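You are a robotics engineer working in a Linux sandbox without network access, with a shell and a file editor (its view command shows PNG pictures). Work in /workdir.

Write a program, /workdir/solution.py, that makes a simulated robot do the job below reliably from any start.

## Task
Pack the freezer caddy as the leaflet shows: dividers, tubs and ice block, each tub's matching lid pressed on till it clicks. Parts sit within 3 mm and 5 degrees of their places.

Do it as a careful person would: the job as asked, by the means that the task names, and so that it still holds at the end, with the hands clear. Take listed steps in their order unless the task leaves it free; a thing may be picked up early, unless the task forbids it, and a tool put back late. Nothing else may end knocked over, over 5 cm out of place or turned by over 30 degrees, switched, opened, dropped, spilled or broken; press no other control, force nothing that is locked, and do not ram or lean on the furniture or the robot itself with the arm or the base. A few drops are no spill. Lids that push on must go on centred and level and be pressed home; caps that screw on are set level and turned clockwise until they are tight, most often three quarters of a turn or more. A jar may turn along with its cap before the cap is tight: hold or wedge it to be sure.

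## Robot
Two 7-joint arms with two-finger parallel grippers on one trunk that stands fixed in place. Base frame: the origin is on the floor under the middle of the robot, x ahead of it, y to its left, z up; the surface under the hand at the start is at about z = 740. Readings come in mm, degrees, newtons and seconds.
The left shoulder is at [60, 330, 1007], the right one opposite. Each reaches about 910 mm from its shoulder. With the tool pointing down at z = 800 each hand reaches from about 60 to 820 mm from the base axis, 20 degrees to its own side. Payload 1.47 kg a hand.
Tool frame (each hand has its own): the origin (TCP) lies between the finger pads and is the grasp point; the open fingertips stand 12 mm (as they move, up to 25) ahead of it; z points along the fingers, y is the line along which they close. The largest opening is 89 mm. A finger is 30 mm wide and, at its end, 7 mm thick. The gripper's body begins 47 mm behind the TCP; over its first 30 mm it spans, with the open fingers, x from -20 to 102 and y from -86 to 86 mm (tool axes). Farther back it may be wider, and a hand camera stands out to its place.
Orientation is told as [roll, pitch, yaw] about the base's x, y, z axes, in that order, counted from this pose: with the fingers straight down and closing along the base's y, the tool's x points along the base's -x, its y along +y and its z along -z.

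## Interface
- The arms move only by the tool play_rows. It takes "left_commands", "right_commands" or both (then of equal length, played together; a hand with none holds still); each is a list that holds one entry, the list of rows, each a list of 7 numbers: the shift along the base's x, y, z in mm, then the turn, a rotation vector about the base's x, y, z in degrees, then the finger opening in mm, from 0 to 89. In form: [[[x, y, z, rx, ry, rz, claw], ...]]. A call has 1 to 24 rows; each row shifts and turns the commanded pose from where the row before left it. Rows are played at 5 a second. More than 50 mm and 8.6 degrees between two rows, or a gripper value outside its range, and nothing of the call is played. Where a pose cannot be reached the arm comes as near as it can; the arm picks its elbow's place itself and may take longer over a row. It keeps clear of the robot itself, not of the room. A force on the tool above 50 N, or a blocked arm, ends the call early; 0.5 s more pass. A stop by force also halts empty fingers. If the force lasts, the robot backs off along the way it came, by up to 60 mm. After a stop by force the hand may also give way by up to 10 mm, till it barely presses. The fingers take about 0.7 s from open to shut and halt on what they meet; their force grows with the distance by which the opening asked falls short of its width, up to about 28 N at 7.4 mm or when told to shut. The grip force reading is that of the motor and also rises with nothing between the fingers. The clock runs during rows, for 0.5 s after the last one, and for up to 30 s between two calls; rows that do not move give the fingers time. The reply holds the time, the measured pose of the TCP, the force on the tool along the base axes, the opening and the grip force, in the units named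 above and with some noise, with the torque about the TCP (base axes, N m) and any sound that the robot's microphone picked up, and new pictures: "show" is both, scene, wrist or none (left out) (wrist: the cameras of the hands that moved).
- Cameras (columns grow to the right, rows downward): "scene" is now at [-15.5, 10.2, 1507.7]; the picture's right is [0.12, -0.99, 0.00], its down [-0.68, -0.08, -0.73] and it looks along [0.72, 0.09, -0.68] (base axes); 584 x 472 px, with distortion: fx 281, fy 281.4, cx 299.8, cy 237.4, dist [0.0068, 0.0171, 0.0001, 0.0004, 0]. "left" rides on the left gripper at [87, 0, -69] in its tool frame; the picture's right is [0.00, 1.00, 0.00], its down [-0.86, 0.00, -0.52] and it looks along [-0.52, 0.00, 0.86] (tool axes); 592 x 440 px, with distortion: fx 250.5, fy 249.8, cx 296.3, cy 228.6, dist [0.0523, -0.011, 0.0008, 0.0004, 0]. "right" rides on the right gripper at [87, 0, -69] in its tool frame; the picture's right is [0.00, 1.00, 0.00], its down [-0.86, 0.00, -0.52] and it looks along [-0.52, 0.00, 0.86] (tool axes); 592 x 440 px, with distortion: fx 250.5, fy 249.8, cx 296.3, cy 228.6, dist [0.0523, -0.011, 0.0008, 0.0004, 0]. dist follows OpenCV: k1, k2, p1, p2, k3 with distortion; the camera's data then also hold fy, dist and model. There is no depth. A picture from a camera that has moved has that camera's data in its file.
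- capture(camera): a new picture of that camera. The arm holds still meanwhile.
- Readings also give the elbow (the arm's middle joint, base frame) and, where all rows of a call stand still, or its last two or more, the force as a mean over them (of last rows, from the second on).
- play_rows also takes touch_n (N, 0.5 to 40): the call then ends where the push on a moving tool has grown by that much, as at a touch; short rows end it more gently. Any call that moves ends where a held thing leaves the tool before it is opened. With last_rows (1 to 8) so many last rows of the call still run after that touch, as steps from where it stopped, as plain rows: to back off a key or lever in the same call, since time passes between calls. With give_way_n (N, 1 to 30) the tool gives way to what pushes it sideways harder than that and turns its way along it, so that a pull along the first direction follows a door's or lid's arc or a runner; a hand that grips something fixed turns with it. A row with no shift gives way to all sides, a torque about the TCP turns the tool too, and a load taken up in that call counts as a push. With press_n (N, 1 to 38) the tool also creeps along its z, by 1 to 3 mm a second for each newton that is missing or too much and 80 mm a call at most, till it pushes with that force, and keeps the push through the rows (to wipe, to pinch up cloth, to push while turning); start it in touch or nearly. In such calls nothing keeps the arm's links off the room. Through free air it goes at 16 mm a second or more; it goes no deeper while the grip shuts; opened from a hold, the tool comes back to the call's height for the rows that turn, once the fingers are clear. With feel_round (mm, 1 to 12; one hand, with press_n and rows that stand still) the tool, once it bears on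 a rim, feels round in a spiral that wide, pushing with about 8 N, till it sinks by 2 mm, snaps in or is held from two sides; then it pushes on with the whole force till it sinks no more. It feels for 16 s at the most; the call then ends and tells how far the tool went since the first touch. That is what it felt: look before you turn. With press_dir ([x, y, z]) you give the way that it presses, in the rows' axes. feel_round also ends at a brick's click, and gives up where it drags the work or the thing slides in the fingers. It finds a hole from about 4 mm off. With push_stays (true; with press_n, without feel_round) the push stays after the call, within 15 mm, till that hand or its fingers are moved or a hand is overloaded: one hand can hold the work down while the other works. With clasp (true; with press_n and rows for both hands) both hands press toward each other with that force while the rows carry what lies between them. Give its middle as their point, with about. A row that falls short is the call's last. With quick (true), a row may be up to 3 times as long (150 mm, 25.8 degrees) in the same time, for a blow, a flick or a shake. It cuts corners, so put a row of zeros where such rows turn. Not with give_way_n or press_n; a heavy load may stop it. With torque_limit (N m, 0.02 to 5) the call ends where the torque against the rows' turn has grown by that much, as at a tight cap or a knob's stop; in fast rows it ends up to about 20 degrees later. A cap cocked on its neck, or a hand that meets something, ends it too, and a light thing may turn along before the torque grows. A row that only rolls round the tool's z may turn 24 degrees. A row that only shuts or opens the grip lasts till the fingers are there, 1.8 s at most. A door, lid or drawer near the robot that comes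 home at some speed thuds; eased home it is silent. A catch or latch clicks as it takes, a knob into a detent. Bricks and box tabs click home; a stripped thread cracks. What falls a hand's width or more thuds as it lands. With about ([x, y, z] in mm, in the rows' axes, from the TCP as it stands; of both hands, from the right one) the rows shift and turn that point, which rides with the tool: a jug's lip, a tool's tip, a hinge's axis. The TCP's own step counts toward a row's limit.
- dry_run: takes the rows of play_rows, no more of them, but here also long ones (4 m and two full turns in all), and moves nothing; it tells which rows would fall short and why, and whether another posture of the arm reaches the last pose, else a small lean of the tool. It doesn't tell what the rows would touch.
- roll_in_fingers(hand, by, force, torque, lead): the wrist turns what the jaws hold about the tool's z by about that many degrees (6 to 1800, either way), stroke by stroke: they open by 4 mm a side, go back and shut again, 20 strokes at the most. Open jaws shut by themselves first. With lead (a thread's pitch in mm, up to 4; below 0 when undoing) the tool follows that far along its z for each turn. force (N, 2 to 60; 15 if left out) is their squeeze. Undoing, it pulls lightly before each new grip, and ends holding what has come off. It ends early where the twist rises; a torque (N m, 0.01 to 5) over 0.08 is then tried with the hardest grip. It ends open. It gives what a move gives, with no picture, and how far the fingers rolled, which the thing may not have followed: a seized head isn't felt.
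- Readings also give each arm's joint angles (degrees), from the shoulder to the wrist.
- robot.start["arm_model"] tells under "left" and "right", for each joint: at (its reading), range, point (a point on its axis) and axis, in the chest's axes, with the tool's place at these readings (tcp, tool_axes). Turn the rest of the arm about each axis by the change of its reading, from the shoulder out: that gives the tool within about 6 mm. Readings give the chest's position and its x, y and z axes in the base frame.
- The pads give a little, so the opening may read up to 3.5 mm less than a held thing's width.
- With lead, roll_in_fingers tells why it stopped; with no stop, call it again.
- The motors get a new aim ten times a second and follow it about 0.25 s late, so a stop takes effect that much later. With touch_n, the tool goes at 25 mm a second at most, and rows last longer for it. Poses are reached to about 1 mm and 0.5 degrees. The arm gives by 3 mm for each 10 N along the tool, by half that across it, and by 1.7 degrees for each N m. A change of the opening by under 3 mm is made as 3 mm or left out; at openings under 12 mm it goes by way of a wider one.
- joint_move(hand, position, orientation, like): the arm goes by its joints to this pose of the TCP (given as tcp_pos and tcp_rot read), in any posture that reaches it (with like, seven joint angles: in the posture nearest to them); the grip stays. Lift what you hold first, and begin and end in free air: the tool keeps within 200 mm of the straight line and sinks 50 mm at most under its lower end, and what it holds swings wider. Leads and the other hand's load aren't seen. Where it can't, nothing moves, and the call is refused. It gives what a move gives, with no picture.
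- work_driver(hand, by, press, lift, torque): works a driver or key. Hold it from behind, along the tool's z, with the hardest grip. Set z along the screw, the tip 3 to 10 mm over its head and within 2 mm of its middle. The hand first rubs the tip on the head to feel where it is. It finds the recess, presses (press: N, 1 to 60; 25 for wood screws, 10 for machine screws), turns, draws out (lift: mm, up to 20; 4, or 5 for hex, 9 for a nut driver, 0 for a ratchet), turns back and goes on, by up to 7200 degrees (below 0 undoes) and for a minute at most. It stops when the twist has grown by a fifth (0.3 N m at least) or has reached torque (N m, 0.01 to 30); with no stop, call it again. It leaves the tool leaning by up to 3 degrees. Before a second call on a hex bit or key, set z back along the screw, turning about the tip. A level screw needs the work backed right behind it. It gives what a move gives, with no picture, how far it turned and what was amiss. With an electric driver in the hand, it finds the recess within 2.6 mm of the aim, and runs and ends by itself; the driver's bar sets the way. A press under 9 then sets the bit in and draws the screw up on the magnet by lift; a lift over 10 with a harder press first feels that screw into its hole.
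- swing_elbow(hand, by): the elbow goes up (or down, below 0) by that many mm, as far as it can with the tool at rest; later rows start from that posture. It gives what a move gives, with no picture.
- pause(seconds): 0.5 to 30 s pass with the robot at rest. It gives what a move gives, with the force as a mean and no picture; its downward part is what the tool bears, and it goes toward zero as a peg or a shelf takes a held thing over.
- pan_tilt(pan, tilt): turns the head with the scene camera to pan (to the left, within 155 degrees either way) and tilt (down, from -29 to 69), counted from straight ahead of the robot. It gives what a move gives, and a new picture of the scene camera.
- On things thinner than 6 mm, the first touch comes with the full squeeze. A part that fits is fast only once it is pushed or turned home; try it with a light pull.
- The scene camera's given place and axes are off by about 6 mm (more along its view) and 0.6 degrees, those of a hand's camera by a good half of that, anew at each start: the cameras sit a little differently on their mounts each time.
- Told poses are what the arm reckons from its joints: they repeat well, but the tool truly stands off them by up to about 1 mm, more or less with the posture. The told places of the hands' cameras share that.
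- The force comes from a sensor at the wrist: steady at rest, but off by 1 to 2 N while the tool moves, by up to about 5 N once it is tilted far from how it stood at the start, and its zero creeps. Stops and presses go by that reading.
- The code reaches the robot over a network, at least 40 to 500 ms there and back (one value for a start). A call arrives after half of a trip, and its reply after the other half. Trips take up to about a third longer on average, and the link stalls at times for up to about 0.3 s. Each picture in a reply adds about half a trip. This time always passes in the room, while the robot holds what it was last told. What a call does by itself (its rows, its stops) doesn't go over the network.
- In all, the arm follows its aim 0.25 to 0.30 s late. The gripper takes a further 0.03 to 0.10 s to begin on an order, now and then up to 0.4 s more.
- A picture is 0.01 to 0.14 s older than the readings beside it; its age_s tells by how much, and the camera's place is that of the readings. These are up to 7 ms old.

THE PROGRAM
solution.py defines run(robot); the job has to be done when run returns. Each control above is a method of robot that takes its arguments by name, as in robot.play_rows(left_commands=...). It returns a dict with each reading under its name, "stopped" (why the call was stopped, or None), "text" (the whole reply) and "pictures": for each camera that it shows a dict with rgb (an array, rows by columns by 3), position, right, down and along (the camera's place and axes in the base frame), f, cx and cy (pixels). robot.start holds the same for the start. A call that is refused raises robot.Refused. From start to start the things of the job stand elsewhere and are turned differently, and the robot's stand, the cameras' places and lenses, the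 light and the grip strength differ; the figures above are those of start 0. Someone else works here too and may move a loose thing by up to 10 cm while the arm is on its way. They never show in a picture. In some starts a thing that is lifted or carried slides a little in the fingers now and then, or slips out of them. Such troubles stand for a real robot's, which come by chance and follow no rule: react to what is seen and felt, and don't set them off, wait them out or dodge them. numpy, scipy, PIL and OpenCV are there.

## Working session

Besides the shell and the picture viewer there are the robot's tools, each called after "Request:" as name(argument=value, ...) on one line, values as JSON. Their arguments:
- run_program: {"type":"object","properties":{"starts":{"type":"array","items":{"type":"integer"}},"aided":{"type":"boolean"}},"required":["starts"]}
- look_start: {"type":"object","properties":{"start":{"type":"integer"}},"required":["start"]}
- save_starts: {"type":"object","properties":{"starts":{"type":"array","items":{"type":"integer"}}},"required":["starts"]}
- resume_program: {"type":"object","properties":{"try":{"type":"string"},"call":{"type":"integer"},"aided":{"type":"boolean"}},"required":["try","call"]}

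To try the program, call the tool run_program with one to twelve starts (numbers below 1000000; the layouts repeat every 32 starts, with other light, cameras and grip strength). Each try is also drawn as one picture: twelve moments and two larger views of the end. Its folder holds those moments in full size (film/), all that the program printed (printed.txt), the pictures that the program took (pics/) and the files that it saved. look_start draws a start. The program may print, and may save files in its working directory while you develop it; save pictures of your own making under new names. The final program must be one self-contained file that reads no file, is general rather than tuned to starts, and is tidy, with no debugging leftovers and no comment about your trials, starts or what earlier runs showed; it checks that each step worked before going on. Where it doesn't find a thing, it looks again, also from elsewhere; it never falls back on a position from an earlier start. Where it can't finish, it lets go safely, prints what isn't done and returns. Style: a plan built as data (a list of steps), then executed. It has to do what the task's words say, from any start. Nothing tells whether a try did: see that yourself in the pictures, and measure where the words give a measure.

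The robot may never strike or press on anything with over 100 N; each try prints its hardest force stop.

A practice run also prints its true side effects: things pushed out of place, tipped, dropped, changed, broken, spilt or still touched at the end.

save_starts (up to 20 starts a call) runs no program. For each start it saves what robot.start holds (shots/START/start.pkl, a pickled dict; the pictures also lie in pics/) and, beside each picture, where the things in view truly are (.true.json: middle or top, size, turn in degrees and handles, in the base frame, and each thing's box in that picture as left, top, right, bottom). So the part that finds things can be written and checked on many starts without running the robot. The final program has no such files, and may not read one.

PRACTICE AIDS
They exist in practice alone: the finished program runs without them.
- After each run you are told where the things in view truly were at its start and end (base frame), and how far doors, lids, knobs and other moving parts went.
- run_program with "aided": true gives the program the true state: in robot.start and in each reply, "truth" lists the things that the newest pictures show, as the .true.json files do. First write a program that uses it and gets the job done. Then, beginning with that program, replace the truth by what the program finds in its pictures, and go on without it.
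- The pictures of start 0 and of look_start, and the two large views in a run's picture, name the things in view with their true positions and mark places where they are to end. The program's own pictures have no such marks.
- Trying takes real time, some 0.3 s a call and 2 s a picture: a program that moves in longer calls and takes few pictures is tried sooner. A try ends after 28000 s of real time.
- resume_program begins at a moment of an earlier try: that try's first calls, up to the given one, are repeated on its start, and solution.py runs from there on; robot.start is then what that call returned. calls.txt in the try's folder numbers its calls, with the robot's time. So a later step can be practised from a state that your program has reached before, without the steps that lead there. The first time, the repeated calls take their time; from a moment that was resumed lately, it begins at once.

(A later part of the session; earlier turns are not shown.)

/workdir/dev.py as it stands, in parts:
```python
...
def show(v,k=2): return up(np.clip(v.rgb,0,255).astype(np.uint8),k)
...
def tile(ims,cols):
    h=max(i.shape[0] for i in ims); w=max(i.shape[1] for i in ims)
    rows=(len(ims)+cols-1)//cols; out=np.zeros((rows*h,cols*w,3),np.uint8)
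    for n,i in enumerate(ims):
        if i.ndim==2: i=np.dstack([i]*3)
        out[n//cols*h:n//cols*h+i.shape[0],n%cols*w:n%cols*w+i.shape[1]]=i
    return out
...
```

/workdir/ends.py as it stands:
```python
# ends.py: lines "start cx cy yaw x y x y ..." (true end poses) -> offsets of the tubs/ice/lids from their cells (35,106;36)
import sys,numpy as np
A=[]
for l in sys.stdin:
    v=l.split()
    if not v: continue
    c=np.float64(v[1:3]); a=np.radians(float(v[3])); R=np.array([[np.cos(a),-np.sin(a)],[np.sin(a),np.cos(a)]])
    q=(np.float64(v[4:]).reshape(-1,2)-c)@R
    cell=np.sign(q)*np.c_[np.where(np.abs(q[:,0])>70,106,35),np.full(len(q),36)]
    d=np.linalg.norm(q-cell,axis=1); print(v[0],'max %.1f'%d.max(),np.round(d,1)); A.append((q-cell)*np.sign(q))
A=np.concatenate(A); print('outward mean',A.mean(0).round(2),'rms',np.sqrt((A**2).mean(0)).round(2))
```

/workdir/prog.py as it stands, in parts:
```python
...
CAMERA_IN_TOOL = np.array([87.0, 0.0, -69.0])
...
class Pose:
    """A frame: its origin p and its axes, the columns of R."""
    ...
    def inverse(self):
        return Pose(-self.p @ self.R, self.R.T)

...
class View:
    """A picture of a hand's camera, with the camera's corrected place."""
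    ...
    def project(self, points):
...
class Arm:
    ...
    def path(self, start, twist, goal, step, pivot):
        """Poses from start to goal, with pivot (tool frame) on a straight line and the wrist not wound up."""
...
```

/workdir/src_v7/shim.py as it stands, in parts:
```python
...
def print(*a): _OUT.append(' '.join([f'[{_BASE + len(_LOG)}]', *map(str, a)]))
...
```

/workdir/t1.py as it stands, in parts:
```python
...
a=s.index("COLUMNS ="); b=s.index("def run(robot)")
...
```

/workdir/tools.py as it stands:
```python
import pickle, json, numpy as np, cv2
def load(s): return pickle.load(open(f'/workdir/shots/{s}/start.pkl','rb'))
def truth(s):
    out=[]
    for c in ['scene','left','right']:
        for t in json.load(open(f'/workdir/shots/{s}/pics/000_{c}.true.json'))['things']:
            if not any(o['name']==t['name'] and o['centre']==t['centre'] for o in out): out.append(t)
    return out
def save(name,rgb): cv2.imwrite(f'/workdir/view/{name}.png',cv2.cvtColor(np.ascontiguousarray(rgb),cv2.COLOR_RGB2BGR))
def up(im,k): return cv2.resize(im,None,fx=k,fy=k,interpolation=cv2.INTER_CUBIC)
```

Request:
run_program(starts=[158,159,160,161,162,163,164,165,166,167,168,169])

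```text
start 158: the program ran to its end; ended at 1015 s after 537 calls; force stops 0; side effects: none; picture: runs/039_start158/film.png
truly, at the start (base frame, mm): freezer caddy middle [518.0, 155.0, 758.0], turned -101.0 degrees; long divider middle [731.0, 145.0, 762.0], turned -88.0 degrees; short divider middle [655.0, 220.0, 762.0], turned -88.0 degrees; short divider middle [662.0, 64.0, 762.0], turned -88.0 degrees; short divider middle [698.0, 66.0, 762.0], turned -88.0 degrees; frozen tomato tub middle [610.0, 462.0, 772.0], turned -90.0 degrees; frozen tomato tub middle [517.0, 553.0, 772.0], turned -90.0 degrees; frozen tomato tub middle [604.0, 378.0, 772.0], turned 112.0 degrees; frozen broth tub middle [517.0, 462.0, 772.0], turned -90.0 degrees; frozen spinach tub middle [716.0, 456.0, 772.0], turned 46.0 degrees; frozen spinach tub middle [703.0, 553.0, 772.0], turned -90.0 degrees; frozen broth tub middle [610.0, 553.0, 772.0], turned -90.0 degrees; ice block middle [517.0, 371.0, 776.0], turned -90.0 degrees; tub lid middle [491.0, -267.0, 750.0], turned -100.0 degrees; tub lid middle [684.0, -266.0, 750.0], turned 23.0 degrees; tub lid middle [702.0, -136.0, 750.0], turned -8.0 degrees
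truly, at the end (base frame, mm): freezer caddy middle [520.0, 155.0, 758.0], turned -101.0 degrees; long divider middle [520.0, 155.0, 762.0], turned -101.0 degrees; short divider middle [507.0, 86.0, 762.0], turned -11.0 degrees; short divider middle [533.0, 224.0, 762.0], turned -11.0 degrees; short divider middle [520.0, 155.0, 762.0], turned -11.0 degrees; frozen tomato tub middle [577.0, 253.0, 772.0], turned -144.0 degrees; frozen tomato tub middle [549.0, 115.0, 772.0], turned 113.0 degrees; frozen tomato tub middle [563.0, 183.0, 772.0], turned 61.0 degrees; frozen broth tub middle [535.0, 44.0, 772.0], turned 130.0 degrees; frozen spinach tub middle [505.0, 266.0, 772.0], turned -17.0 degrees; frozen spinach tub middle [491.0, 197.0, 772.0], turned -153.0 degrees; frozen broth tub middle [479.0, 128.0, 772.0], turned -156.0 degrees; ice block middle [466.0, 58.0, 776.0], turned -101.0 degrees; tub lid middle [550.0, 115.0, 799.0], turned -66.0 degrees; tub lid middle [563.0, 183.0, 799.0], turned 72.0 degrees; tub lid middle [577.0, 253.0, 798.0], turned 66.0 degrees
Trouble with the short divider at 70, 0 mm from the caddy's middle: the left arm was stopped in row 5 (left hand): the held thing left the tool; the commanded pose is now the measured one
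The caddy is packed.

start 159: the program ran to its end; ended at 1076 s after 627 calls; force stops 0; side effects: none; picture: runs/039_start159/film.png
truly, at the start (base frame, mm): freezer caddy middle [517.0, -81.0, 758.0], turned -89.0 degrees; long divider middle [745.0, -40.0, 762.0], turned -87.0 degrees; short divider middle [669.0, 34.0, 762.0], turned -87.0 degrees; short divider middle [677.0, -121.0, 762.0], turned -87.0 degrees; short divider middle [713.0, -120.0, 762.0], turned -87.0 degrees; frozen tomato tub middle [606.0, 278.0, 772.0], turned -84.0 degrees; frozen tomato tub middle [534.0, 357.0, 772.0], turned 28.0 degrees; frozen tomato tub middle [703.0, 394.0, 772.0], turned 15.0 degrees; frozen broth tub middle [505.0, 272.0, 772.0], turned -169.0 degrees; frozen spinach tub middle [615.0, 188.0, 772.0], turned -84.0 degrees; frozen spinach tub middle [682.0, 309.0, 772.0], turned 49.0 degrees; frozen broth tub middle [706.0, 208.0, 772.0], turned -95.0 degrees; ice block middle [522.0, 179.0, 776.0], turned -84.0 degrees; tub lid middle [532.0, -504.0, 750.0], turned 55.0 degrees; tub lid middle [581.0, -308.0, 750.0], turned -85.0 degrees; tub lid middle [702.0, -447.0, 750.0], turned -173.0 degrees
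truly, at the end (base frame, mm): freezer caddy middle [522.0, -77.0, 758.0], turned -89.0 degrees; long divider middle [521.0, -76.0, 762.0], turned -89.0 degrees; short divider middle [521.0, -6.0, 762.0], turned -179.0 degrees; short divider middle [522.0, -76.0, 762.0], turned -179.0 degrees; short divider middle [522.0, -146.0, 762.0], turned -179.0 degrees; frozen tomato tub middle [557.0, -41.0, 772.0], turned 161.0 degrees; frozen tomato tub middle [559.0, -112.0, 772.0], turned -88.0 degrees; frozen tomato tub middle [557.0, 31.0, 772.0], turned -18.0 degrees; frozen broth tub middle [486.0, -112.0, 772.0], turned 131.0 degrees; frozen spinach tub middle [485.0, 28.0, 772.0], turned -109.0 degrees; frozen spinach tub middle [486.0, -42.0, 772.0], turned 14.0 degrees; frozen broth tub middle [559.0, -181.0, 772.0], turned 171.0 degrees; ice block middle [487.0, -183.0, 776.0], turned -180.0 degrees; tub lid middle [557.0, -41.0, 798.0], turned -175.0 degrees; tub lid middle [559.0, -112.0, 798.0], turned 30.0 degrees; tub lid middle [557.0, 31.0, 798.0], turned -127.0 degrees
Trouble with the broth tub at 35, -36 mm from the caddy's middle: the left arm was stopped in row 5 (left hand): the held thing left the tool; the commanded pose is now the measured one
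The caddy is packed.

start 160: the program ran to its end; ended at 903 s after 543 calls; force stops 0; side effects: none; picture: runs/039_start160/film.png
truly, at the start (base frame, mm): freezer caddy middle [584.0, 62.0, 758.0], turned -89.0 degrees; long divider middle [785.0, 56.0, 762.0], turned -84.0 degrees; short divider middle [706.0, 127.0, 762.0], turned -84.0 degrees; short divider middle [721.0, -28.0, 762.0], turned -84.0 degrees; short divider middle [757.0, -25.0, 762.0], turned -84.0 degrees; frozen tomato tub middle [672.0, 365.0, 772.0], turned -90.0 degrees; frozen tomato tub middle [590.0, 455.0, 772.0], turned 0.0 degrees; frozen tomato tub middle [781.0, 256.0, 772.0], turned 4.0 degrees; frozen broth tub middle [579.0, 366.0, 772.0], turned -90.0 degrees; frozen spinach tub middle [671.0, 274.0, 772.0], turned -90.0 degrees; frozen spinach tub middle [768.0, 373.0, 772.0], turned 65.0 degrees; frozen broth tub middle [703.0, 469.0, 772.0], turned -119.0 degrees; ice block middle [566.0, 276.0, 776.0], turned -16.0 degrees; tub lid middle [741.0, -349.0, 750.0], turned -60.0 degrees; tub lid middle [733.0, -178.0, 750.0], turned 27.0 degrees; tub lid middle [744.0, -262.0, 750.0], turned -91.0 degrees
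truly, at the end (base frame, mm): freezer caddy middle [585.0, 61.0, 758.0], turned -89.0 degrees; long divider middle [585.0, 61.0, 762.0], turned -89.0 degrees; short divider middle [583.0, 131.0, 762.0], turned 1.0 degrees; short divider middle [584.0, 61.0, 762.0], turned -179.0 degrees; short divider middle [586.0, -9.0, 762.0], turned 1.0 degrees; frozen tomato tub middle [620.0, 96.0, 772.0], turned 146.0 degrees; frozen tomato tub middle [622.0, 27.0, 772.0], turned -134.0 degrees; frozen tomato tub middle [619.0, 168.0, 772.0], turned -19.0 degrees; frozen broth tub middle [549.0, 25.0, 772.0], turned -129.0 degrees; frozen spinach tub middle [547.0, 167.0, 772.0], turned -124.0 degrees; frozen spinach tub middle [549.0, 95.0, 772.0], turned 31.0 degrees; frozen broth tub middle [623.0, -45.0, 772.0], turned 113.0 degrees; ice block middle [552.0, -46.0, 776.0], turned -89.0 degrees; tub lid middle [622.0, 27.0, 798.0], turned -49.0 degrees; tub lid middle [620.0, 96.0, 798.0], turned 18.0 degrees; tub lid middle [619.0, 168.0, 798.0], turned -40.0 degrees
The caddy is packed.

start 161: the program ran to its end; ended at 901 s after 484 calls; force stops 0; side effects: none; picture: runs/039_start161/film.png
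truly, at the start (base frame, mm): freezer caddy middle [567.0, -40.0, 758.0], turned -83.0 degrees; long divider middle [791.0, -43.0, 762.0], turned -91.0 degrees; short divider middle [719.0, 35.0, 762.0], turned -91.0 degrees; short divider middle [718.0, -121.0, 762.0], turned -91.0 degrees; short divider middle [754.0, -121.0, 762.0], turned -91.0 degrees; frozen tomato tub middle [685.0, 267.0, 772.0], turned -92.0 degrees; frozen tomato tub middle [574.0, 364.0, 772.0], turned -90.0 degrees; frozen tomato tub middle [760.0, 181.0, 772.0], turned -90.0 degrees; frozen broth tub middle [574.0, 273.0, 772.0], turned -90.0 degrees; frozen spinach tub middle [667.0, 182.0, 772.0], turned -90.0 degrees; frozen spinach tub middle [664.0, 371.0, 772.0], turned 104.0 degrees; frozen broth tub middle [777.0, 281.0, 772.0], turned 59.0 degrees; ice block middle [574.0, 182.0, 776.0], turned -90.0 degrees; tub lid middle [534.0, -488.0, 750.0], turned -91.0 degrees; tub lid middle [713.0, -336.0, 750.0], turned -173.0 degrees; tub lid middle [726.0, -468.0, 750.0], turned 138.0 degrees
truly, at the end (base frame, mm): freezer caddy middle [569.0, -43.0, 758.0], turned -84.0 degrees; long divider middle [569.0, -43.0, 762.0], turned -84.0 degrees; short divider middle [569.0, -43.0, 762.0], turned 6.0 degrees; short divider middle [561.0, 27.0, 762.0], turned -174.0 degrees; short divider middle [576.0, -113.0, 762.0], turned -174.0 degrees; frozen tomato tub middle [594.0, 65.0, 772.0], turned -115.0 degrees; frozen tomato tub middle [608.0, -75.0, 772.0], turned 151.0 degrees; frozen tomato tub middle [600.0, -5.0, 772.0], turned 166.0 degrees; frozen broth tub middle [574.0, 273.0, 772.0], turned -90.0 degrees; frozen spinach tub middle [667.0, 182.0, 772.0], turned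 -90.0 degrees; frozen spinach tub middle [664.0, 371.0, 772.0], turned 104.0 degrees; frozen broth tub middle [616.0, -144.0, 772.0], turned 13.0 degrees; ice block middle [574.0, 182.0, 776.0], turned -90.0 degrees; tub lid middle [534.0, -488.0, 750.0], turned -91.0 degrees; tub lid middle [731.0, -315.0, 750.0], turned -180.0 degrees; tub lid middle [594.0, 65.0, 798.0], turned -161.0 degrees
Trouble with the broth tub at 106, 36 mm from the caddy's middle: the left arm was stopped in row 5 (left hand): the held thing left the tool; the commanded pose is now the measured one
Trouble with the red lid at -106, 36 mm from the caddy's middle: the fingers met something beside the red lid
Trouble with the red lid at -35, 36 mm from the caddy's middle: the right arm was stopped in row 4 (right hand): the held thing left the tool; the commanded pose is now the measured one
Trouble with the red lid at -35, 36 mm from the caddy's middle: the red lid cannot be gripped as it lies
Trouble with the red lid at -35, 36 mm from the caddy's middle: the red lid cannot be gripped as it lies
Trouble with the red lid at -35, 36 mm from the caddy's middle: the red lid cannot be gripped as it lies
Trouble with the red lid at -35, 36 mm from the caddy's middle: the red lid cannot be gripped as it lies
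Trouble with the red lid at -35, 36 mm from the caddy's middle: the red lid cannot be gripped as it lies
Trouble with the red lid at -35, 36 mm from the caddy's middle: the red lid cannot be gripped as it lies
Trouble with the red lid at -35, 36 mm from the caddy's middle: the red lid cannot be gripped as it lies
Stopped: the red lid at -35, 36 mm from the caddy's middle did not succeed
Not done: cap the red lid at -35, 36 mm from the caddy's middle; cap the red lid at 35, 36 mm from the caddy's middle; cap the yellow lid at 106, 36 mm from the caddy's middle; stand the spinach tub at -106, -36 mm from the caddy's middle; stand the spinach tub at -35, -36 mm from the caddy's middle; stand the broth tub at 35, -36 mm from the caddy's middle; cap the green lid at -106, -36 mm from the caddy's middle; cap the green lid at -35, -36 mm from the caddy's middle; cap the yellow lid at 35, -36 mm from the caddy's middle; stand the ice block at 106, -36 mm from the caddy's middle; check the closed broth tub at 106, 36 mm from the caddy's middle; check the ice block at 106, -36 mm from the caddy's middle; check the closed tomato tub at 35, 36 mm from the caddy's middle; check the closed broth tub at 35, -36 mm from the caddy's middle; check the closed tomato tub at -35, 36 mm from the caddy's middle; check the closed spinach tub at -35, -36 mm from the caddy's middle; check the closed tomato tub at -106, 36 mm from the caddy's middle; check the closed spinach tub at -106, -36 mm from the caddy's middle

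start 162: the program ran to its end; ended at 981 s after 530 calls; force stops 0; side effects: none; picture: runs/039_start162/film.png
truly, at the start (base frame, mm): freezer caddy middle [527.0, 95.0, 758.0], turned 170.0 degrees; long divider middle [796.0, 100.0, 762.0], turned -90.0 degrees; short divider middle [724.0, 178.0, 762.0], turned -90.0 degrees; short divider middle [724.0, 22.0, 762.0], turned -90.0 degrees; short divider middle [760.0, 22.0, 762.0], turned -90.0 degrees; frozen tomato tub middle [660.0, 412.0, 772.0], turned -90.0 degrees; frozen tomato tub middle [567.0, 503.0, 772.0], turned -90.0 degrees; frozen tomato tub middle [756.0, 403.0, 772.0], turned 144.0 degrees; frozen broth tub middle [567.0, 412.0, 772.0], turned -90.0 degrees; frozen spinach tub middle [655.0, 311.0, 772.0], turned 90.0 degrees; frozen spinach tub middle [772.0, 493.0, 772.0], turned 171.0 degrees; frozen broth tub middle [660.0, 503.0, 772.0], turned -90.0 degrees; ice block middle [567.0, 321.0, 776.0], turned -90.0 degrees; tub lid middle [562.0, -308.0, 750.0], turned -87.0 degrees; tub lid middle [646.0, -122.0, 750.0], turned -87.0 degrees; tub lid middle [726.0, -179.0, 750.0], turned -79.0 degrees
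truly, at the end (base frame, mm): freezer caddy middle [528.0, 95.0, 758.0], turned 170.0 degrees; long divider middle [528.0, 95.0, 762.0], turned -10.0 degrees; short divider middle [459.0, 107.0, 762.0], turned -100.0 degrees; short divider middle [528.0, 95.0, 762.0], turned -100.0 degrees; short divider middle [597.0, 83.0, 762.0], turned -100.0 degrees; frozen tomato tub middle [500.0, 136.0, 772.0], turned -140.0 degrees; frozen tomato tub middle [570.0, 125.0, 772.0], turned -150.0 degrees; frozen tomato tub middle [431.0, 149.0, 772.0], turned 89.0 degrees; frozen broth tub middle [557.0, 53.0, 772.0], turned -150.0 degrees; frozen spinach tub middle [417.0, 78.0, 772.0], turned 126.0 degrees; frozen spinach tub middle [488.0, 64.0, 772.0], turned 111.0 degrees; frozen broth tub middle [639.0, 111.0, 772.0], turned -148.0 degrees; ice block middle [628.0, 41.0, 776.0], turned -100.0 degrees; tub lid middle [570.0, 125.0, 798.0], turned -122.0 degrees; tub lid middle [431.0, 149.0, 798.0], turned 2.0 degrees; tub lid middle [500.0, 136.0, 798.0], turned -64.0 degrees
The caddy is packed.

start 163: the program ran to its end; ended at 1096 s after 600 calls; force stops 0; side effects: none; picture: runs/039_start163/film.png
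truly, at the start (base frame, mm): freezer caddy middle [543.0, 56.0, 758.0], turned -82.0 degrees; long divider middle [781.0, 50.0, 762.0], turned -94.0 degrees; short divider middle [714.0, 132.0, 762.0], turned -94.0 degrees; short divider middle [704.0, -23.0, 762.0], turned -94.0 degrees; short divider middle [740.0, -26.0, 762.0], turned -94.0 degrees; frozen tomato tub middle [706.0, 349.0, 772.0], turned -139.0 degrees; frozen tomato tub middle [567.0, 453.0, 772.0], turned -90.0 degrees; frozen tomato tub middle [753.0, 271.0, 772.0], turned -90.0 degrees; frozen broth tub middle [611.0, 369.0, 772.0], turned -108.0 degrees; frozen spinach tub middle [660.0, 271.0, 772.0], turned -90.0 degrees; frozen spinach tub middle [753.0, 453.0, 772.0], turned -90.0 degrees; frozen broth tub middle [660.0, 453.0, 772.0], turned -90.0 degrees; ice block middle [567.0, 271.0, 776.0], turned -90.0 degrees; tub lid middle [552.0, -363.0, 750.0], turned -91.0 degrees; tub lid middle [564.0, -188.0, 750.0], turned 28.0 degrees; tub lid middle [748.0, -355.0, 750.0], turned -5.0 degrees
truly, at the end (base frame, mm): freezer caddy middle [545.0, 57.0, 758.0], turned -82.0 degrees; long divider middle [545.0, 57.0, 762.0], turned -82.0 degrees; short divider middle [545.0, 57.0, 762.0], turned 8.0 degrees; short divider middle [536.0, 126.0, 762.0], turned -172.0 degrees; short divider middle [555.0, -12.0, 762.0], turned -172.0 degrees; frozen tomato tub middle [577.0, 97.0, 772.0], turned 107.0 degrees; frozen tomato tub middle [587.0, 28.0, 772.0], turned 147.0 degrees; frozen tomato tub middle [566.0, 167.0, 772.0], turned -107.0 degrees; frozen broth tub middle [595.0, -44.0, 772.0], turned 135.0 degrees; frozen spinach tub middle [496.0, 156.0, 772.0], turned -117.0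 degrees; frozen spinach tub middle [506.0, 87.0, 772.0], turned -132.0 degrees; frozen broth tub middle [515.0, 18.0, 772.0], turned -133.0 degrees; ice block middle [525.0, -52.0, 776.0], turned -82.0 degrees; tub lid middle [587.0, 28.0, 798.0], turned -79.0 degrees; tub lid middle [566.0, 167.0, 799.0], turned 12.0 degrees; tub lid middle [577.0, 97.0, 798.0], turned 109.0 degrees
Trouble with the short divider at -70, 0 mm from the caddy's middle: the right arm was stopped in row 5 (right hand): the held thing left the tool; the commanded pose is now the measured one
Trouble with the spinach tub at -106, -36 mm from the caddy's middle: the left arm was stopped in row 5 (left hand): the held thing left the tool; the commanded pose is now the measured one
The caddy is packed.

start 164: the program ran to its end; ended at 1091 s after 608 calls; force stops 0; side effects: none; picture: runs/039_start164/film.png
truly, at the start (base frame, mm): freezer caddy middle [587.0, 158.0, 758.0], turned -95.0 degrees; long divider middle [784.0, 139.0, 762.0], turned -90.0 degrees; short divider middle [711.0, 217.0, 762.0], turned -90.0 degrees; short divider middle [712.0, 61.0, 762.0], turned -90.0 degrees; short divider middle [748.0, 61.0, 762.0], turned -90.0 degrees; frozen tomato tub middle [669.0, 470.0, 772.0], turned -91.0 degrees; frozen tomato tub middle [577.0, 561.0, 772.0], turned -91.0 degrees; frozen tomato tub middle [741.0, 440.0, 772.0], turned -11.0 degrees; frozen broth tub middle [576.0, 470.0, 772.0], turned -91.0 degrees; frozen spinach tub middle [668.0, 379.0, 772.0], turned -91.0 degrees; frozen spinach tub middle [780.0, 529.0, 772.0], turned 61.0 degrees; frozen broth tub middle [670.0, 561.0, 772.0], turned -91.0 degrees; ice block middle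 [575.0, 379.0, 776.0], turned -91.0 degrees; tub lid middle [566.0, -293.0, 750.0], turned -82.0 degrees; tub lid middle [743.0, -86.0, 750.0], turned 57.0 degrees; tub lid middle [738.0, -178.0, 750.0], turned -82.0 degrees
truly, at the end (base frame, mm): freezer caddy middle [591.0, 158.0, 758.0], turned -95.0 degrees; long divider middle [591.0, 158.0, 762.0], turned -95.0 degrees; short divider middle [598.0, 228.0, 762.0], turned -5.0 degrees; short divider middle [592.0, 158.0, 762.0], turned -5.0 degrees; short divider middle [585.0, 88.0, 762.0], turned -5.0 degrees; frozen tomato tub middle [625.0, 120.0, 772.0], turned 136.0 degrees; frozen tomato tub middle [637.0, 262.0, 772.0], turned -149.0 degrees; frozen tomato tub middle [631.0, 191.0, 772.0], turned -136.0 degrees; frozen broth tub middle [553.0, 127.0, 772.0], turned -139.0 degrees; frozen spinach tub middle [565.0, 266.0, 772.0], turned -140.0 degrees; frozen spinach tub middle [559.0, 196.0, 772.0], turned 2.0 degrees; frozen broth tub middle [619.0, 50.0, 772.0], turned 129.0 degrees; ice block middle [548.0, 56.0, 776.0], turned -95.0 degrees; tub lid middle [631.0, 191.0, 798.0], turned 17.0 degrees; tub lid middle [625.0, 121.0, 799.0], turned 72.0 degrees; tub lid middle [637.0, 262.0, 798.0], turned -12.0 degrees
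Trouble with the red lid at 35, 36 mm from the caddy's middle: the right arm was stopped in row 19 (right hand): the held thing left the tool; the commanded pose is now the measured one
Trouble with the broth tub at 35, -36 mm from the caddy's middle: the left arm was stopped in row 4 (left hand): the held thing left the tool; the commanded pose is now the measured one
The caddy is packed.

start 165: the program ran to its end; ended at 1177 s after 635 calls; force stops 0; side effects: none; picture: runs/039_start165/film.png
truly, at the start (base frame, mm): freezer caddy middle [585.0, 1.0, 758.0], turned -92.0 degrees; long divider middle [792.0, 1.0, 762.0], turned -94.0 degrees; short divider middle [725.0, 84.0, 762.0], turned -94.0 degrees; short divider middle [715.0, -72.0, 762.0], turned -94.0 degrees; short divider middle [751.0, -74.0, 762.0], turned -94.0 degrees; frozen tomato tub middle [663.0, 313.0, 772.0], turned -90.0 degrees; frozen tomato tub middle [571.0, 404.0, 772.0], turned -90.0 degrees; frozen tomato tub middle [778.0, 230.0, 772.0], turned 44.0 degrees; frozen broth tub middle [570.0, 313.0, 772.0], turned -90.0 degrees; frozen spinach tub middle [663.0, 222.0, 772.0], turned -90.0 degrees; frozen spinach tub middle [762.0, 318.0, 772.0], turned -19.0 degrees; frozen broth tub middle [754.0, 394.0, 772.0], turned 4.0 degrees; ice block middle [567.0, 235.0, 776.0], turned 21.0 degrees; tub lid middle [555.0, -403.0, 750.0], turned -90.0 degrees; tub lid middle [648.0, -222.0, 750.0], turned -90.0 degrees; tub lid middle [738.0, -265.0, 750.0], turned 1.0 degrees
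truly, at the end (base frame, mm): freezer caddy middle [587.0, 2.0, 758.0], turned -92.0 degrees; long divider middle [588.0, 2.0, 762.0], turned -92.0 degrees; short divider middle [587.0, 2.0, 762.0], turned -2.0 degrees; short divider middle [590.0, 72.0, 762.0], turned 178.0 degrees; short divider middle [585.0, -68.0, 762.0], turned 178.0 degrees; frozen tomato tub middle [628.0, 107.0, 772.0], turned -117.0 degrees; frozen tomato tub middle [623.0, -34.0, 772.0], turned 72.0 degrees; frozen tomato tub middle [625.0, 36.0, 772.0], turned -68.0 degrees; frozen broth tub middle [550.0, -32.0, 772.0], turned -97.0 degrees; frozen spinach tub middle [556.0, 110.0, 772.0], turned -122.0 degrees; frozen spinach tub middle [553.0, 38.0, 772.0], turned -46.0 degrees; frozen broth tub middle [621.0, -105.0, 772.0], turned -68.0 degrees; ice block middle [549.0, -103.0, 776.0], turned -1.0 degrees; tub lid middle [623.0, -34.0, 798.0], turned -87.0 degrees; tub lid middle [625.0, 36.0, 799.0], turned -112.0 degrees; tub lid middle [628.0, 107.0, 798.0], turned 34.0 degrees
Trouble with the long divider at 0, 0 mm from the caddy's middle: the right arm was stopped in row 4 (right hand): the held thing left the tool; the commanded pose is now the measured one
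Trouble with the short divider at 0, 0 mm from the caddy's middle: the short divider does not lie in the fingers as it should
Trouble with the tomato tub at 35, 36 mm from the caddy's middle: the left arm was stopped in row 5 (left hand): the held thing left the tool; the commanded pose is now the measured one
The caddy is packed.

start 166: the program ran to its end; ended at 992 s after 612 calls; force stops 0; side effects: none; picture: runs/039_start166/film.png
truly, at the start (base frame, mm): freezer caddy middle [519.0, 46.0, 758.0], turned -100.0 degrees; long divider middle [735.0, 35.0, 762.0], turned -91.0 degrees; short divider middle [665.0, 115.0, 762.0], turned -91.0 degrees; short divider middle [662.0, -41.0, 762.0], turned -91.0 degrees; short divider middle [698.0, -42.0, 762.0], turned -91.0 degrees; frozen tomato tub middle [616.0, 353.0, 772.0], turned -89.0 degrees; frozen tomato tub middle [522.0, 443.0, 772.0], turned -89.0 degrees; frozen tomato tub middle [728.0, 286.0, 772.0], turned -54.0 degrees; frozen broth tub middle [523.0, 352.0, 772.0], turned -89.0 degrees; frozen spinach tub middle [617.0, 262.0, 772.0], turned -89.0 degrees; frozen spinach tub middle [707.0, 394.0, 772.0], turned 143.0 degrees; frozen broth tub middle [614.0, 444.0, 772.0], turned -89.0 degrees; ice block middle [524.0, 261.0, 776.0], turned -89.0 degrees; tub lid middle [483.0, -365.0, 750.0], turned -91.0 degrees; tub lid middle [579.0, -184.0, 750.0], turned -91.0 degrees; tub lid middle [683.0, -183.0, 750.0], turned -134.0 degrees
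truly, at the end (base frame, mm): freezer caddy middle [522.0, 45.0, 758.0], turned -100.0 degrees; long divider middle [522.0, 45.0, 762.0], turned -100.0 degrees; short divider middle [534.0, 114.0, 762.0], turned -10.0 degrees; short divider middle [522.0, 45.0, 762.0], turned -9.0 degrees; short divider middle [511.0, -24.0, 762.0], turned 170.0 degrees; frozen tomato tub middle [576.0, 144.0, 772.0], turned -135.0 degrees; frozen tomato tub middle [564.0, 72.0, 772.0], turned 131.0 degrees; frozen tomato tub middle [551.0, 3.0, 772.0], turned 177.0 degrees; frozen broth tub middle [480.0, 15.0, 772.0], turned -134.0 degrees; frozen spinach tub middle [494.0, 85.0, 772.0], turned -124.0 degrees; frozen spinach tub middle [504.0, 154.0, 772.0], turned 89.0 degrees; frozen broth tub middle [540.0, -68.0, 772.0], turned 126.0 degrees; ice block middle [469.0, -54.0, 776.0], turned -100.0 degrees; tub lid middle [564.0, 72.0, 798.0], turned 34.0 degrees; tub lid middle [576.0, 144.0, 798.0], turned -128.0 degrees; tub lid middle [551.0, 3.0, 798.0], turned -149.0 degrees
Trouble with the broth tub at 106, 36 mm from the caddy's middle: the left arm was stopped in row 5 (left hand): the held thing left the tool; the commanded pose is now the measured one
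Trouble with the red lid at 35, 36 mm from the caddy's middle: the right arm was stopped in row 5 (right hand): the held thing left the tool; the commanded pose is now the measured one
The caddy is packed.

start 167: the program ran to its end; ended at 952 s after 517 calls; force stops 0; side effects: none; picture: runs/039_start167/film.png
truly, at the start (base frame, mm): freezer caddy middle [489.0, 5.0, 758.0], turned -81.0 degrees; long divider middle [740.0, 4.0, 762.0], turned -94.0 degrees; short divider middle [673.0, 87.0, 762.0], turned -94.0 degrees; short divider middle [663.0, -69.0, 762.0], turned -94.0 degrees; short divider middle [699.0, -71.0, 762.0], turned -94.0 degrees; frozen tomato tub middle [684.0, 336.0, 772.0], turned 109.0 degrees; frozen tomato tub middle [516.0, 412.0, 772.0], turned -89.0 degrees; frozen tomato tub middle [727.0, 239.0, 772.0], turned -62.0 degrees; frozen broth tub middle [575.0, 334.0, 772.0], turned 65.0 degrees; frozen spinach tub middle [612.0, 232.0, 772.0], turned -89.0 degrees; frozen spinach tub middle [702.0, 415.0, 772.0], turned -89.0 degrees; frozen broth tub middle [609.0, 414.0, 772.0], turned -89.0 degrees; ice block middle [515.0, 255.0, 776.0], turned -177.0 degrees; tub lid middle [508.0, -409.0, 750.0], turned -95.0 degrees; tub lid middle [617.0, -236.0, 750.0], turned -95.0 degrees; tub lid middle [697.0, -293.0, 750.0], turned 121.0 degrees
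truly, at the end (base frame, mm): freezer caddy middle [492.0, 6.0, 758.0], turned -81.0 degrees; long divider middle [492.0, 6.0, 762.0], turned -81.0 degrees; short divider middle [503.0, -64.0, 762.0], turned 9.0 degrees; short divider middle [492.0, 6.0, 762.0], turned -171.0 degrees; short divider middle [481.0, 75.0, 762.0], turned -171.0 degrees; frozen tomato tub middle [512.0, 116.0, 772.0], turned 84.0 degrees; frozen tomato tub middle [532.0, -24.0, 772.0], turned 156.0 degrees; frozen tomato tub middle [522.0, 45.0, 772.0], turned -164.0 degrees; frozen broth tub middle [462.0, -34.0, 772.0], turned 24.0 degrees; frozen spinach tub middle [441.0, 104.0, 772.0], turned -112.0 degrees; frozen spinach tub middle [452.0, 34.0, 772.0], turned -135.0 degrees; frozen broth tub middle [544.0, -93.0, 772.0], turned 150.0 degrees; ice block middle [473.0, -104.0, 776.0], turned 99.0 degrees; tub lid middle [532.0, -24.0, 798.0], turned -76.0 degrees; tub lid middle [522.0, 45.0, 798.0], turned -102.0 degrees; tub lid middle [512.0, 116.0, 798.0], turned 170.0 degrees
The caddy is packed.

start 168: the program ran to its end; ended at 931 s after 527 calls; force stops 0; side effects: none; picture: runs/039_start168/film.png
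truly, at the start (base frame, mm): freezer caddy middle [523.0, 9.0, 758.0], turned 107.0 degrees; long divider middle [788.0, -10.0, 762.0], turned -95.0 degrees; short divider middle [723.0, 74.0, 762.0], turned -95.0 degrees; short divider middle [710.0, -82.0, 762.0], turned -95.0 degrees; short divider middle [746.0, -84.0, 762.0], turned -95.0 degrees; frozen tomato tub middle [685.0, 337.0, 772.0], turned 113.0 degrees; frozen tomato tub middle [576.0, 440.0, 772.0], turned -90.0 degrees; frozen tomato tub middle [786.0, 303.0, 772.0], turned 29.0 degrees; frozen broth tub middle [576.0, 349.0, 772.0], turned -90.0 degrees; frozen spinach tub middle [668.0, 258.0, 772.0], turned -90.0 degrees; frozen spinach tub middle [777.0, 421.0, 772.0], turned -40.0 degrees; frozen broth tub middle [672.0, 456.0, 772.0], turned -93.0 degrees; ice block middle [556.0, 279.0, 776.0], turned 1.0 degrees; tub lid middle [570.0, -413.0, 750.0], turned -5.0 degrees; tub lid middle [651.0, -232.0, 750.0], turned -94.0 degrees; tub lid middle [737.0, -329.0, 750.0], turned -94.0 degrees
truly, at the end (base frame, mm): freezer caddy middle [526.0, 10.0, 758.0], turned 107.0 degrees; long divider middle [526.0, 10.0, 762.0], turned -73.0 degrees; short divider middle [526.0, 10.0, 762.0], turned 17.0 degrees; short divider middle [505.0, 77.0, 762.0], turned -163.0 degrees; short divider middle [546.0, -57.0, 762.0], turned -163.0 degrees; frozen tomato tub middle [530.0, 122.0, 772.0], turned 94.0 degrees; frozen tomato tub middle [571.0, -13.0, 772.0], turned 157.0 degrees; frozen tomato tub middle [550.0, 53.0, 772.0], turned -74.0 degrees; frozen broth tub middle [502.0, -34.0, 772.0], turned -164.0 degrees; frozen spinach tub middle [461.0, 101.0, 772.0], turned -113.0 degrees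; frozen spinach tub middle [482.0, 33.0, 772.0], turned -164.0 degrees; frozen broth tub middle [591.0, -81.0, 772.0], turned 155.0 degrees; ice block middle [522.0, -100.0, 776.0], turned -73.0 degrees; tub lid middle [571.0, -13.0, 799.0], turned 147.0 degrees; tub lid middle [550.0, 53.0, 798.0], turned -93.0 degrees; tub lid middle [530.0, 122.0, 798.0], turned -32.0 degrees
The caddy is packed.

start 169: the program ran to its end; ended at 823 s after 503 calls; force stops 0; side effects: none; picture: runs/039_start169/film.png
truly, at the start (base frame, mm): freezer caddy middle [553.0, 100.0, 758.0], turned -89.0 degrees; long divider middle [746.0, 100.0, 762.0], turned -90.0 degrees; short divider middle [674.0, 178.0, 762.0], turned -90.0 degrees; short divider middle [674.0, 22.0, 762.0], turned -90.0 degrees; short divider middle [710.0, 22.0, 762.0], turned -90.0 degrees; frozen tomato tub middle [613.0, 442.0, 772.0], turned -89.0 degrees; frozen tomato tub middle [519.0, 531.0, 772.0], turned -89.0 degrees; frozen tomato tub middle [662.0, 348.0, 772.0], turned 158.0 degrees; frozen broth tub middle [520.0, 440.0, 772.0], turned -89.0 degrees; frozen spinach tub middle [695.0, 461.0, 772.0], turned -80.0 degrees; frozen spinach tub middle [682.0, 546.0, 772.0], turned 179.0 degrees; frozen broth tub middle [612.0, 533.0, 772.0], turned -89.0 degrees; ice block middle [561.0, 356.0, 776.0], turned 73.0 degrees; tub lid middle [496.0, -314.0, 750.0], turned -94.0 degrees; tub lid middle [583.0, -142.0, 750.0], turned 175.0 degrees; tub lid middle [700.0, -196.0, 750.0], turned 11.0 degrees
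truly, at the end (base frame, mm): freezer caddy middle [555.0, 99.0, 758.0], turned -89.0 degrees; long divider middle [555.0, 99.0, 762.0], turned -89.0 degrees; short divider middle [555.0, 99.0, 762.0], turned 1.0 degrees; short divider middle [555.0, 169.0, 762.0], turned 1.0 degrees; short divider middle [556.0, 28.0, 762.0], turned 1.0 degrees; frozen tomato tub middle [590.0, 204.0, 772.0], turned -128.0 degrees; frozen tomato tub middle [591.0, 134.0, 772.0], turned 132.0 degrees; frozen tomato tub middle [593.0, 65.0, 772.0], turned 38.0 degrees; frozen broth tub middle [519.0, 63.0, 772.0], turned -138.0 degrees; frozen spinach tub middle [520.0, 133.0, 772.0], turned -125.0 degrees; frozen spinach tub middle [519.0, 204.0, 772.0], turned 119.0 degrees; frozen broth tub middle [592.0, -8.0, 772.0], turned 133.0 degrees; ice block middle [520.0, -9.0, 776.0], turned 1.0 degrees; tub lid middle [593.0, 65.0, 799.0], turned -83.0 degrees; tub lid middle [590.0, 204.0, 799.0], turned -163.0 degrees; tub lid middle [591.0, 134.0, 799.0], turned 57.0 degrees
The caddy is packed.
```

```bash
cd /workdir && cat > e039.txt <<'E'
158 520 155 -101 577 253 549 115 563 183 535 44 505 266 491 197 479 128 466 58
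159 522 -77 -89 557 -41 559 -112 557 31 486 -112 485 28 486 -42 559 -181 487 -183
160 585 61 -89 620 96 622 27 619 168 549 25 547 167 549 95 623 -45 552 -46
162 528 95 170 500 136 570 125 431 149 557 53 417 78 488 64 639 111 628 41
163 545 57 -82 577 97 587 28 566 167 595 -44 496 156 506 87 515 18 525 -52
164 591 158 -95 625 120 637 262 631 191 553 127 565 266 559 196 619 50 548 56
165 587 2 -92 628 107 623 -34 625 36 550 -32 556 110 553 38 621 -105 549 -103
166 522 45 -100 576 144 564 72 551 3 480 15 494 85 504 154 540 -68 469 -54
167 492 6 -81 512 116 532 -24 522 45 462 -34 441 104 452 34 544 -93 473 -104
168 526 10 107 530 122 571 -13 550 53 502 -34 461 101 482 33 591 -81 522 -100
169 555 99 -89 590 204 591 134 593 65 519 63 520 133 519 204 592 -8 520 -9
E
python3 ends.py < e039.txt; ls runs/039_start161/pics | wc -l; ls runs/039_start161/pics | tail -12; grep -n "left the tool\|force" runs/039_start161/calls.txt | cut -c1-200 | tail; tail -5 runs/039_start161/calls.txt | cut -c1-200
```

```text
158 max 1.7 [1.7 1.3 1.1 0.1 0.1 0.8 1.1 1.6]
159 max 1.6 [0.5 0.7 1.6 0.9 0.9 0.9 1.6 1.1]
160 max 1.2 [0.7 0.5 0.4 0.7 0.7 0.7 0.7 1.2]
162 max 1.9 [0.6 1.4 1.1 0.9 0.4 1.8 1.1 1.9]
163 max 1.7 [1.3 1.6 0.1 1.1 1.7 1.6 1.  1.3]
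164 max 2.2 [1.2 1.8 1.7 1.2 1.  0.8 1.6 2.2]
165 max 1.7 [1.4 1.3 0.8 0.3 1.5 0.8 1.7 1.7]
166 max 2.5 [0.9 1.3 1.3 1.8 1.6 1.9 2.5 1.2]
167 max 1.6 [1.1 1.5 1.2 0.2 1.6 1.4 0.2 0.3]
168 max 2.0 [0.6 0.3 1.  0.2 0.4 0.7 0.4 2. ]
169 max 1.9 [1.8 0.9 1.4 0.7 1.6 1.9 1.8 1.6]
outward mean [ 0.   -0.05] rms [0.86 0.9 ]
332
522_left.json
522_left.png
524_left.json
524_left.png
527_right.json
527_right.png
529_right.json
529_right.png
531_right.json
531_right.png
533_right.json
533_right.png
480 886.9 s play_rows
481 886.9 s capture
482 889.1 s play_rows
483 889.1 s capture
484 901.4 s play_rows
```

View /workdir/runs/039_start161/film.png

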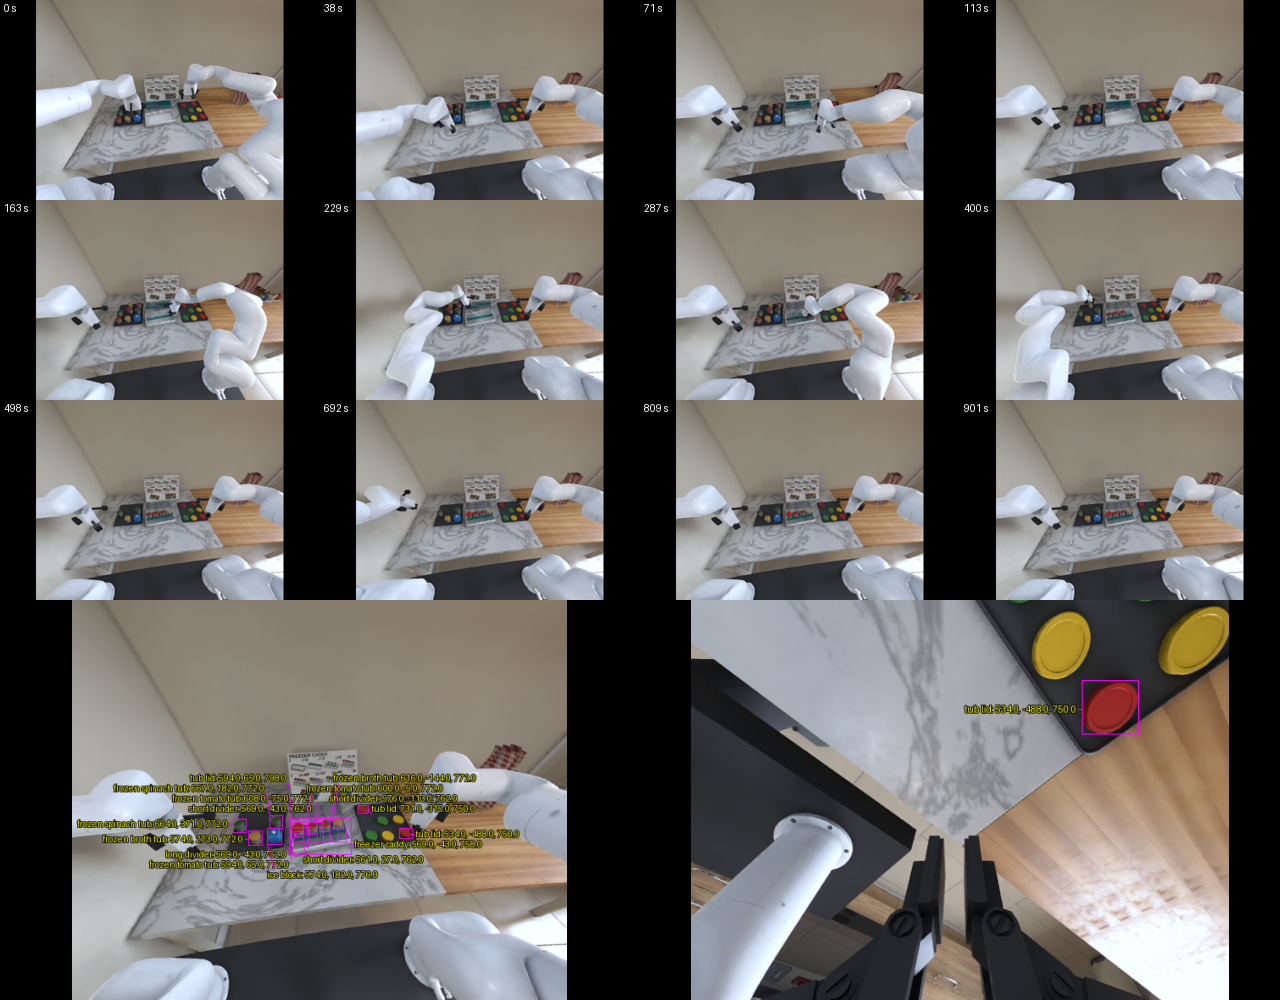

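```bash
cd /workdir && python3 - <<'E'
import glob,json,os,cv2,numpy as np
from dev import tile
fs=sorted(glob.glob('runs/039_start161/pics/*.png'))
print(json.load(open(fs[-1][:-4]+'.json')).keys())
for f in fs[-75:-44]:
    j=json.load(open(f[:-4]+'.json')); print(os.path.basename(f)[:-4],np.round(j['position']),end='; ')
E
```

```text
dict_keys(['position', 'right', 'down', 'along', 'f', 'cx', 'cy', 'fy', 'dist', 'model', 'age_s'])
328_left [ 599.   21. 1089.]; 332_right [ 601. -420. 1090.]; 334_right [ 600. -280. 1089.]; 336_right [ 601. -120. 1089.]; 338_right [ 601.   40. 1089.]; 341_right [ 618. -204. 1013.]; 343_right [ 787. -178. 1014.]; 346_right [ 824. -393. 1014.]; 348_right [ 697. -474. 1013.]; 350_right [ 764. -474.  911.]; 353_right [ 815. -482.  835.]; 358_right [612.  88. 911.]; 360_right [650. 134. 899.]; 379_right [ 686. -348.  950.]; 382_right [ 766. -291.  874.]; 388_left [ 599.  480. 1089.]; 390_left [ 599.  340. 1089.]; 392_left [ 599.  180. 1089.]; 394_left [ 598.   20. 1089.]; 397_right [ 600. -420. 1090.]; 399_right [ 601. -280. 1090.]; 402_right [ 600. -121. 1090.]; 405_right [ 601.   40. 1090.]; 412_right [ 651. -178. 1014.]; 414_right [ 806. -203. 1014.]; 416_right [ 810. -426. 1014.]; 418_right [ 657. -458. 1013.]; 424_left [ 599.  480. 1089.]; 426_left [ 599.  339. 1089.]; 428_left [ 599.  180. 1089.]; 430_left [ 599.   20. 1089.]; 
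```

```bash
cd /workdir && cat > m67.py <<'E'
import glob,json,os,cv2,numpy as np
from dev import *
def raw(run,name):
    f=f'runs/{run}/pics/{name}.png'; j=json.load(open(f[:-4]+'.json')); j['rgb']=cv2.imread(f)[...,::-1]
    u,_,vt=np.linalg.svd(np.c_[j['right'],j['down'],j['along']]); cam=Pose(j['position'],u@vt)
    M=np.c_[[0,1,0],[-0.857,0,-0.515],[-0.515,0,0.857]]
    return View(j,cam@Pose(CAMERA_IN_TOOL,M).inverse(),89)
if __name__=='__main__':
    ims=[]
    for n in (412,414,416,418,341,343,346,348):
        v=raw('039_start161',f'{n}_right'); c=np.int32(v.project(np.array([731,-315,750.]))*3); im=np.pad(show(v,3),((200,200),(200,200),(0,0))); ims.append(im[c[1]+40:c[1]+360,c[0]+40:c[0]+360])
    cv2.imwrite('view/a.png',tile(ims,4)[...,::-1])
E
python3 m67.py
```

```text
(no output)
```

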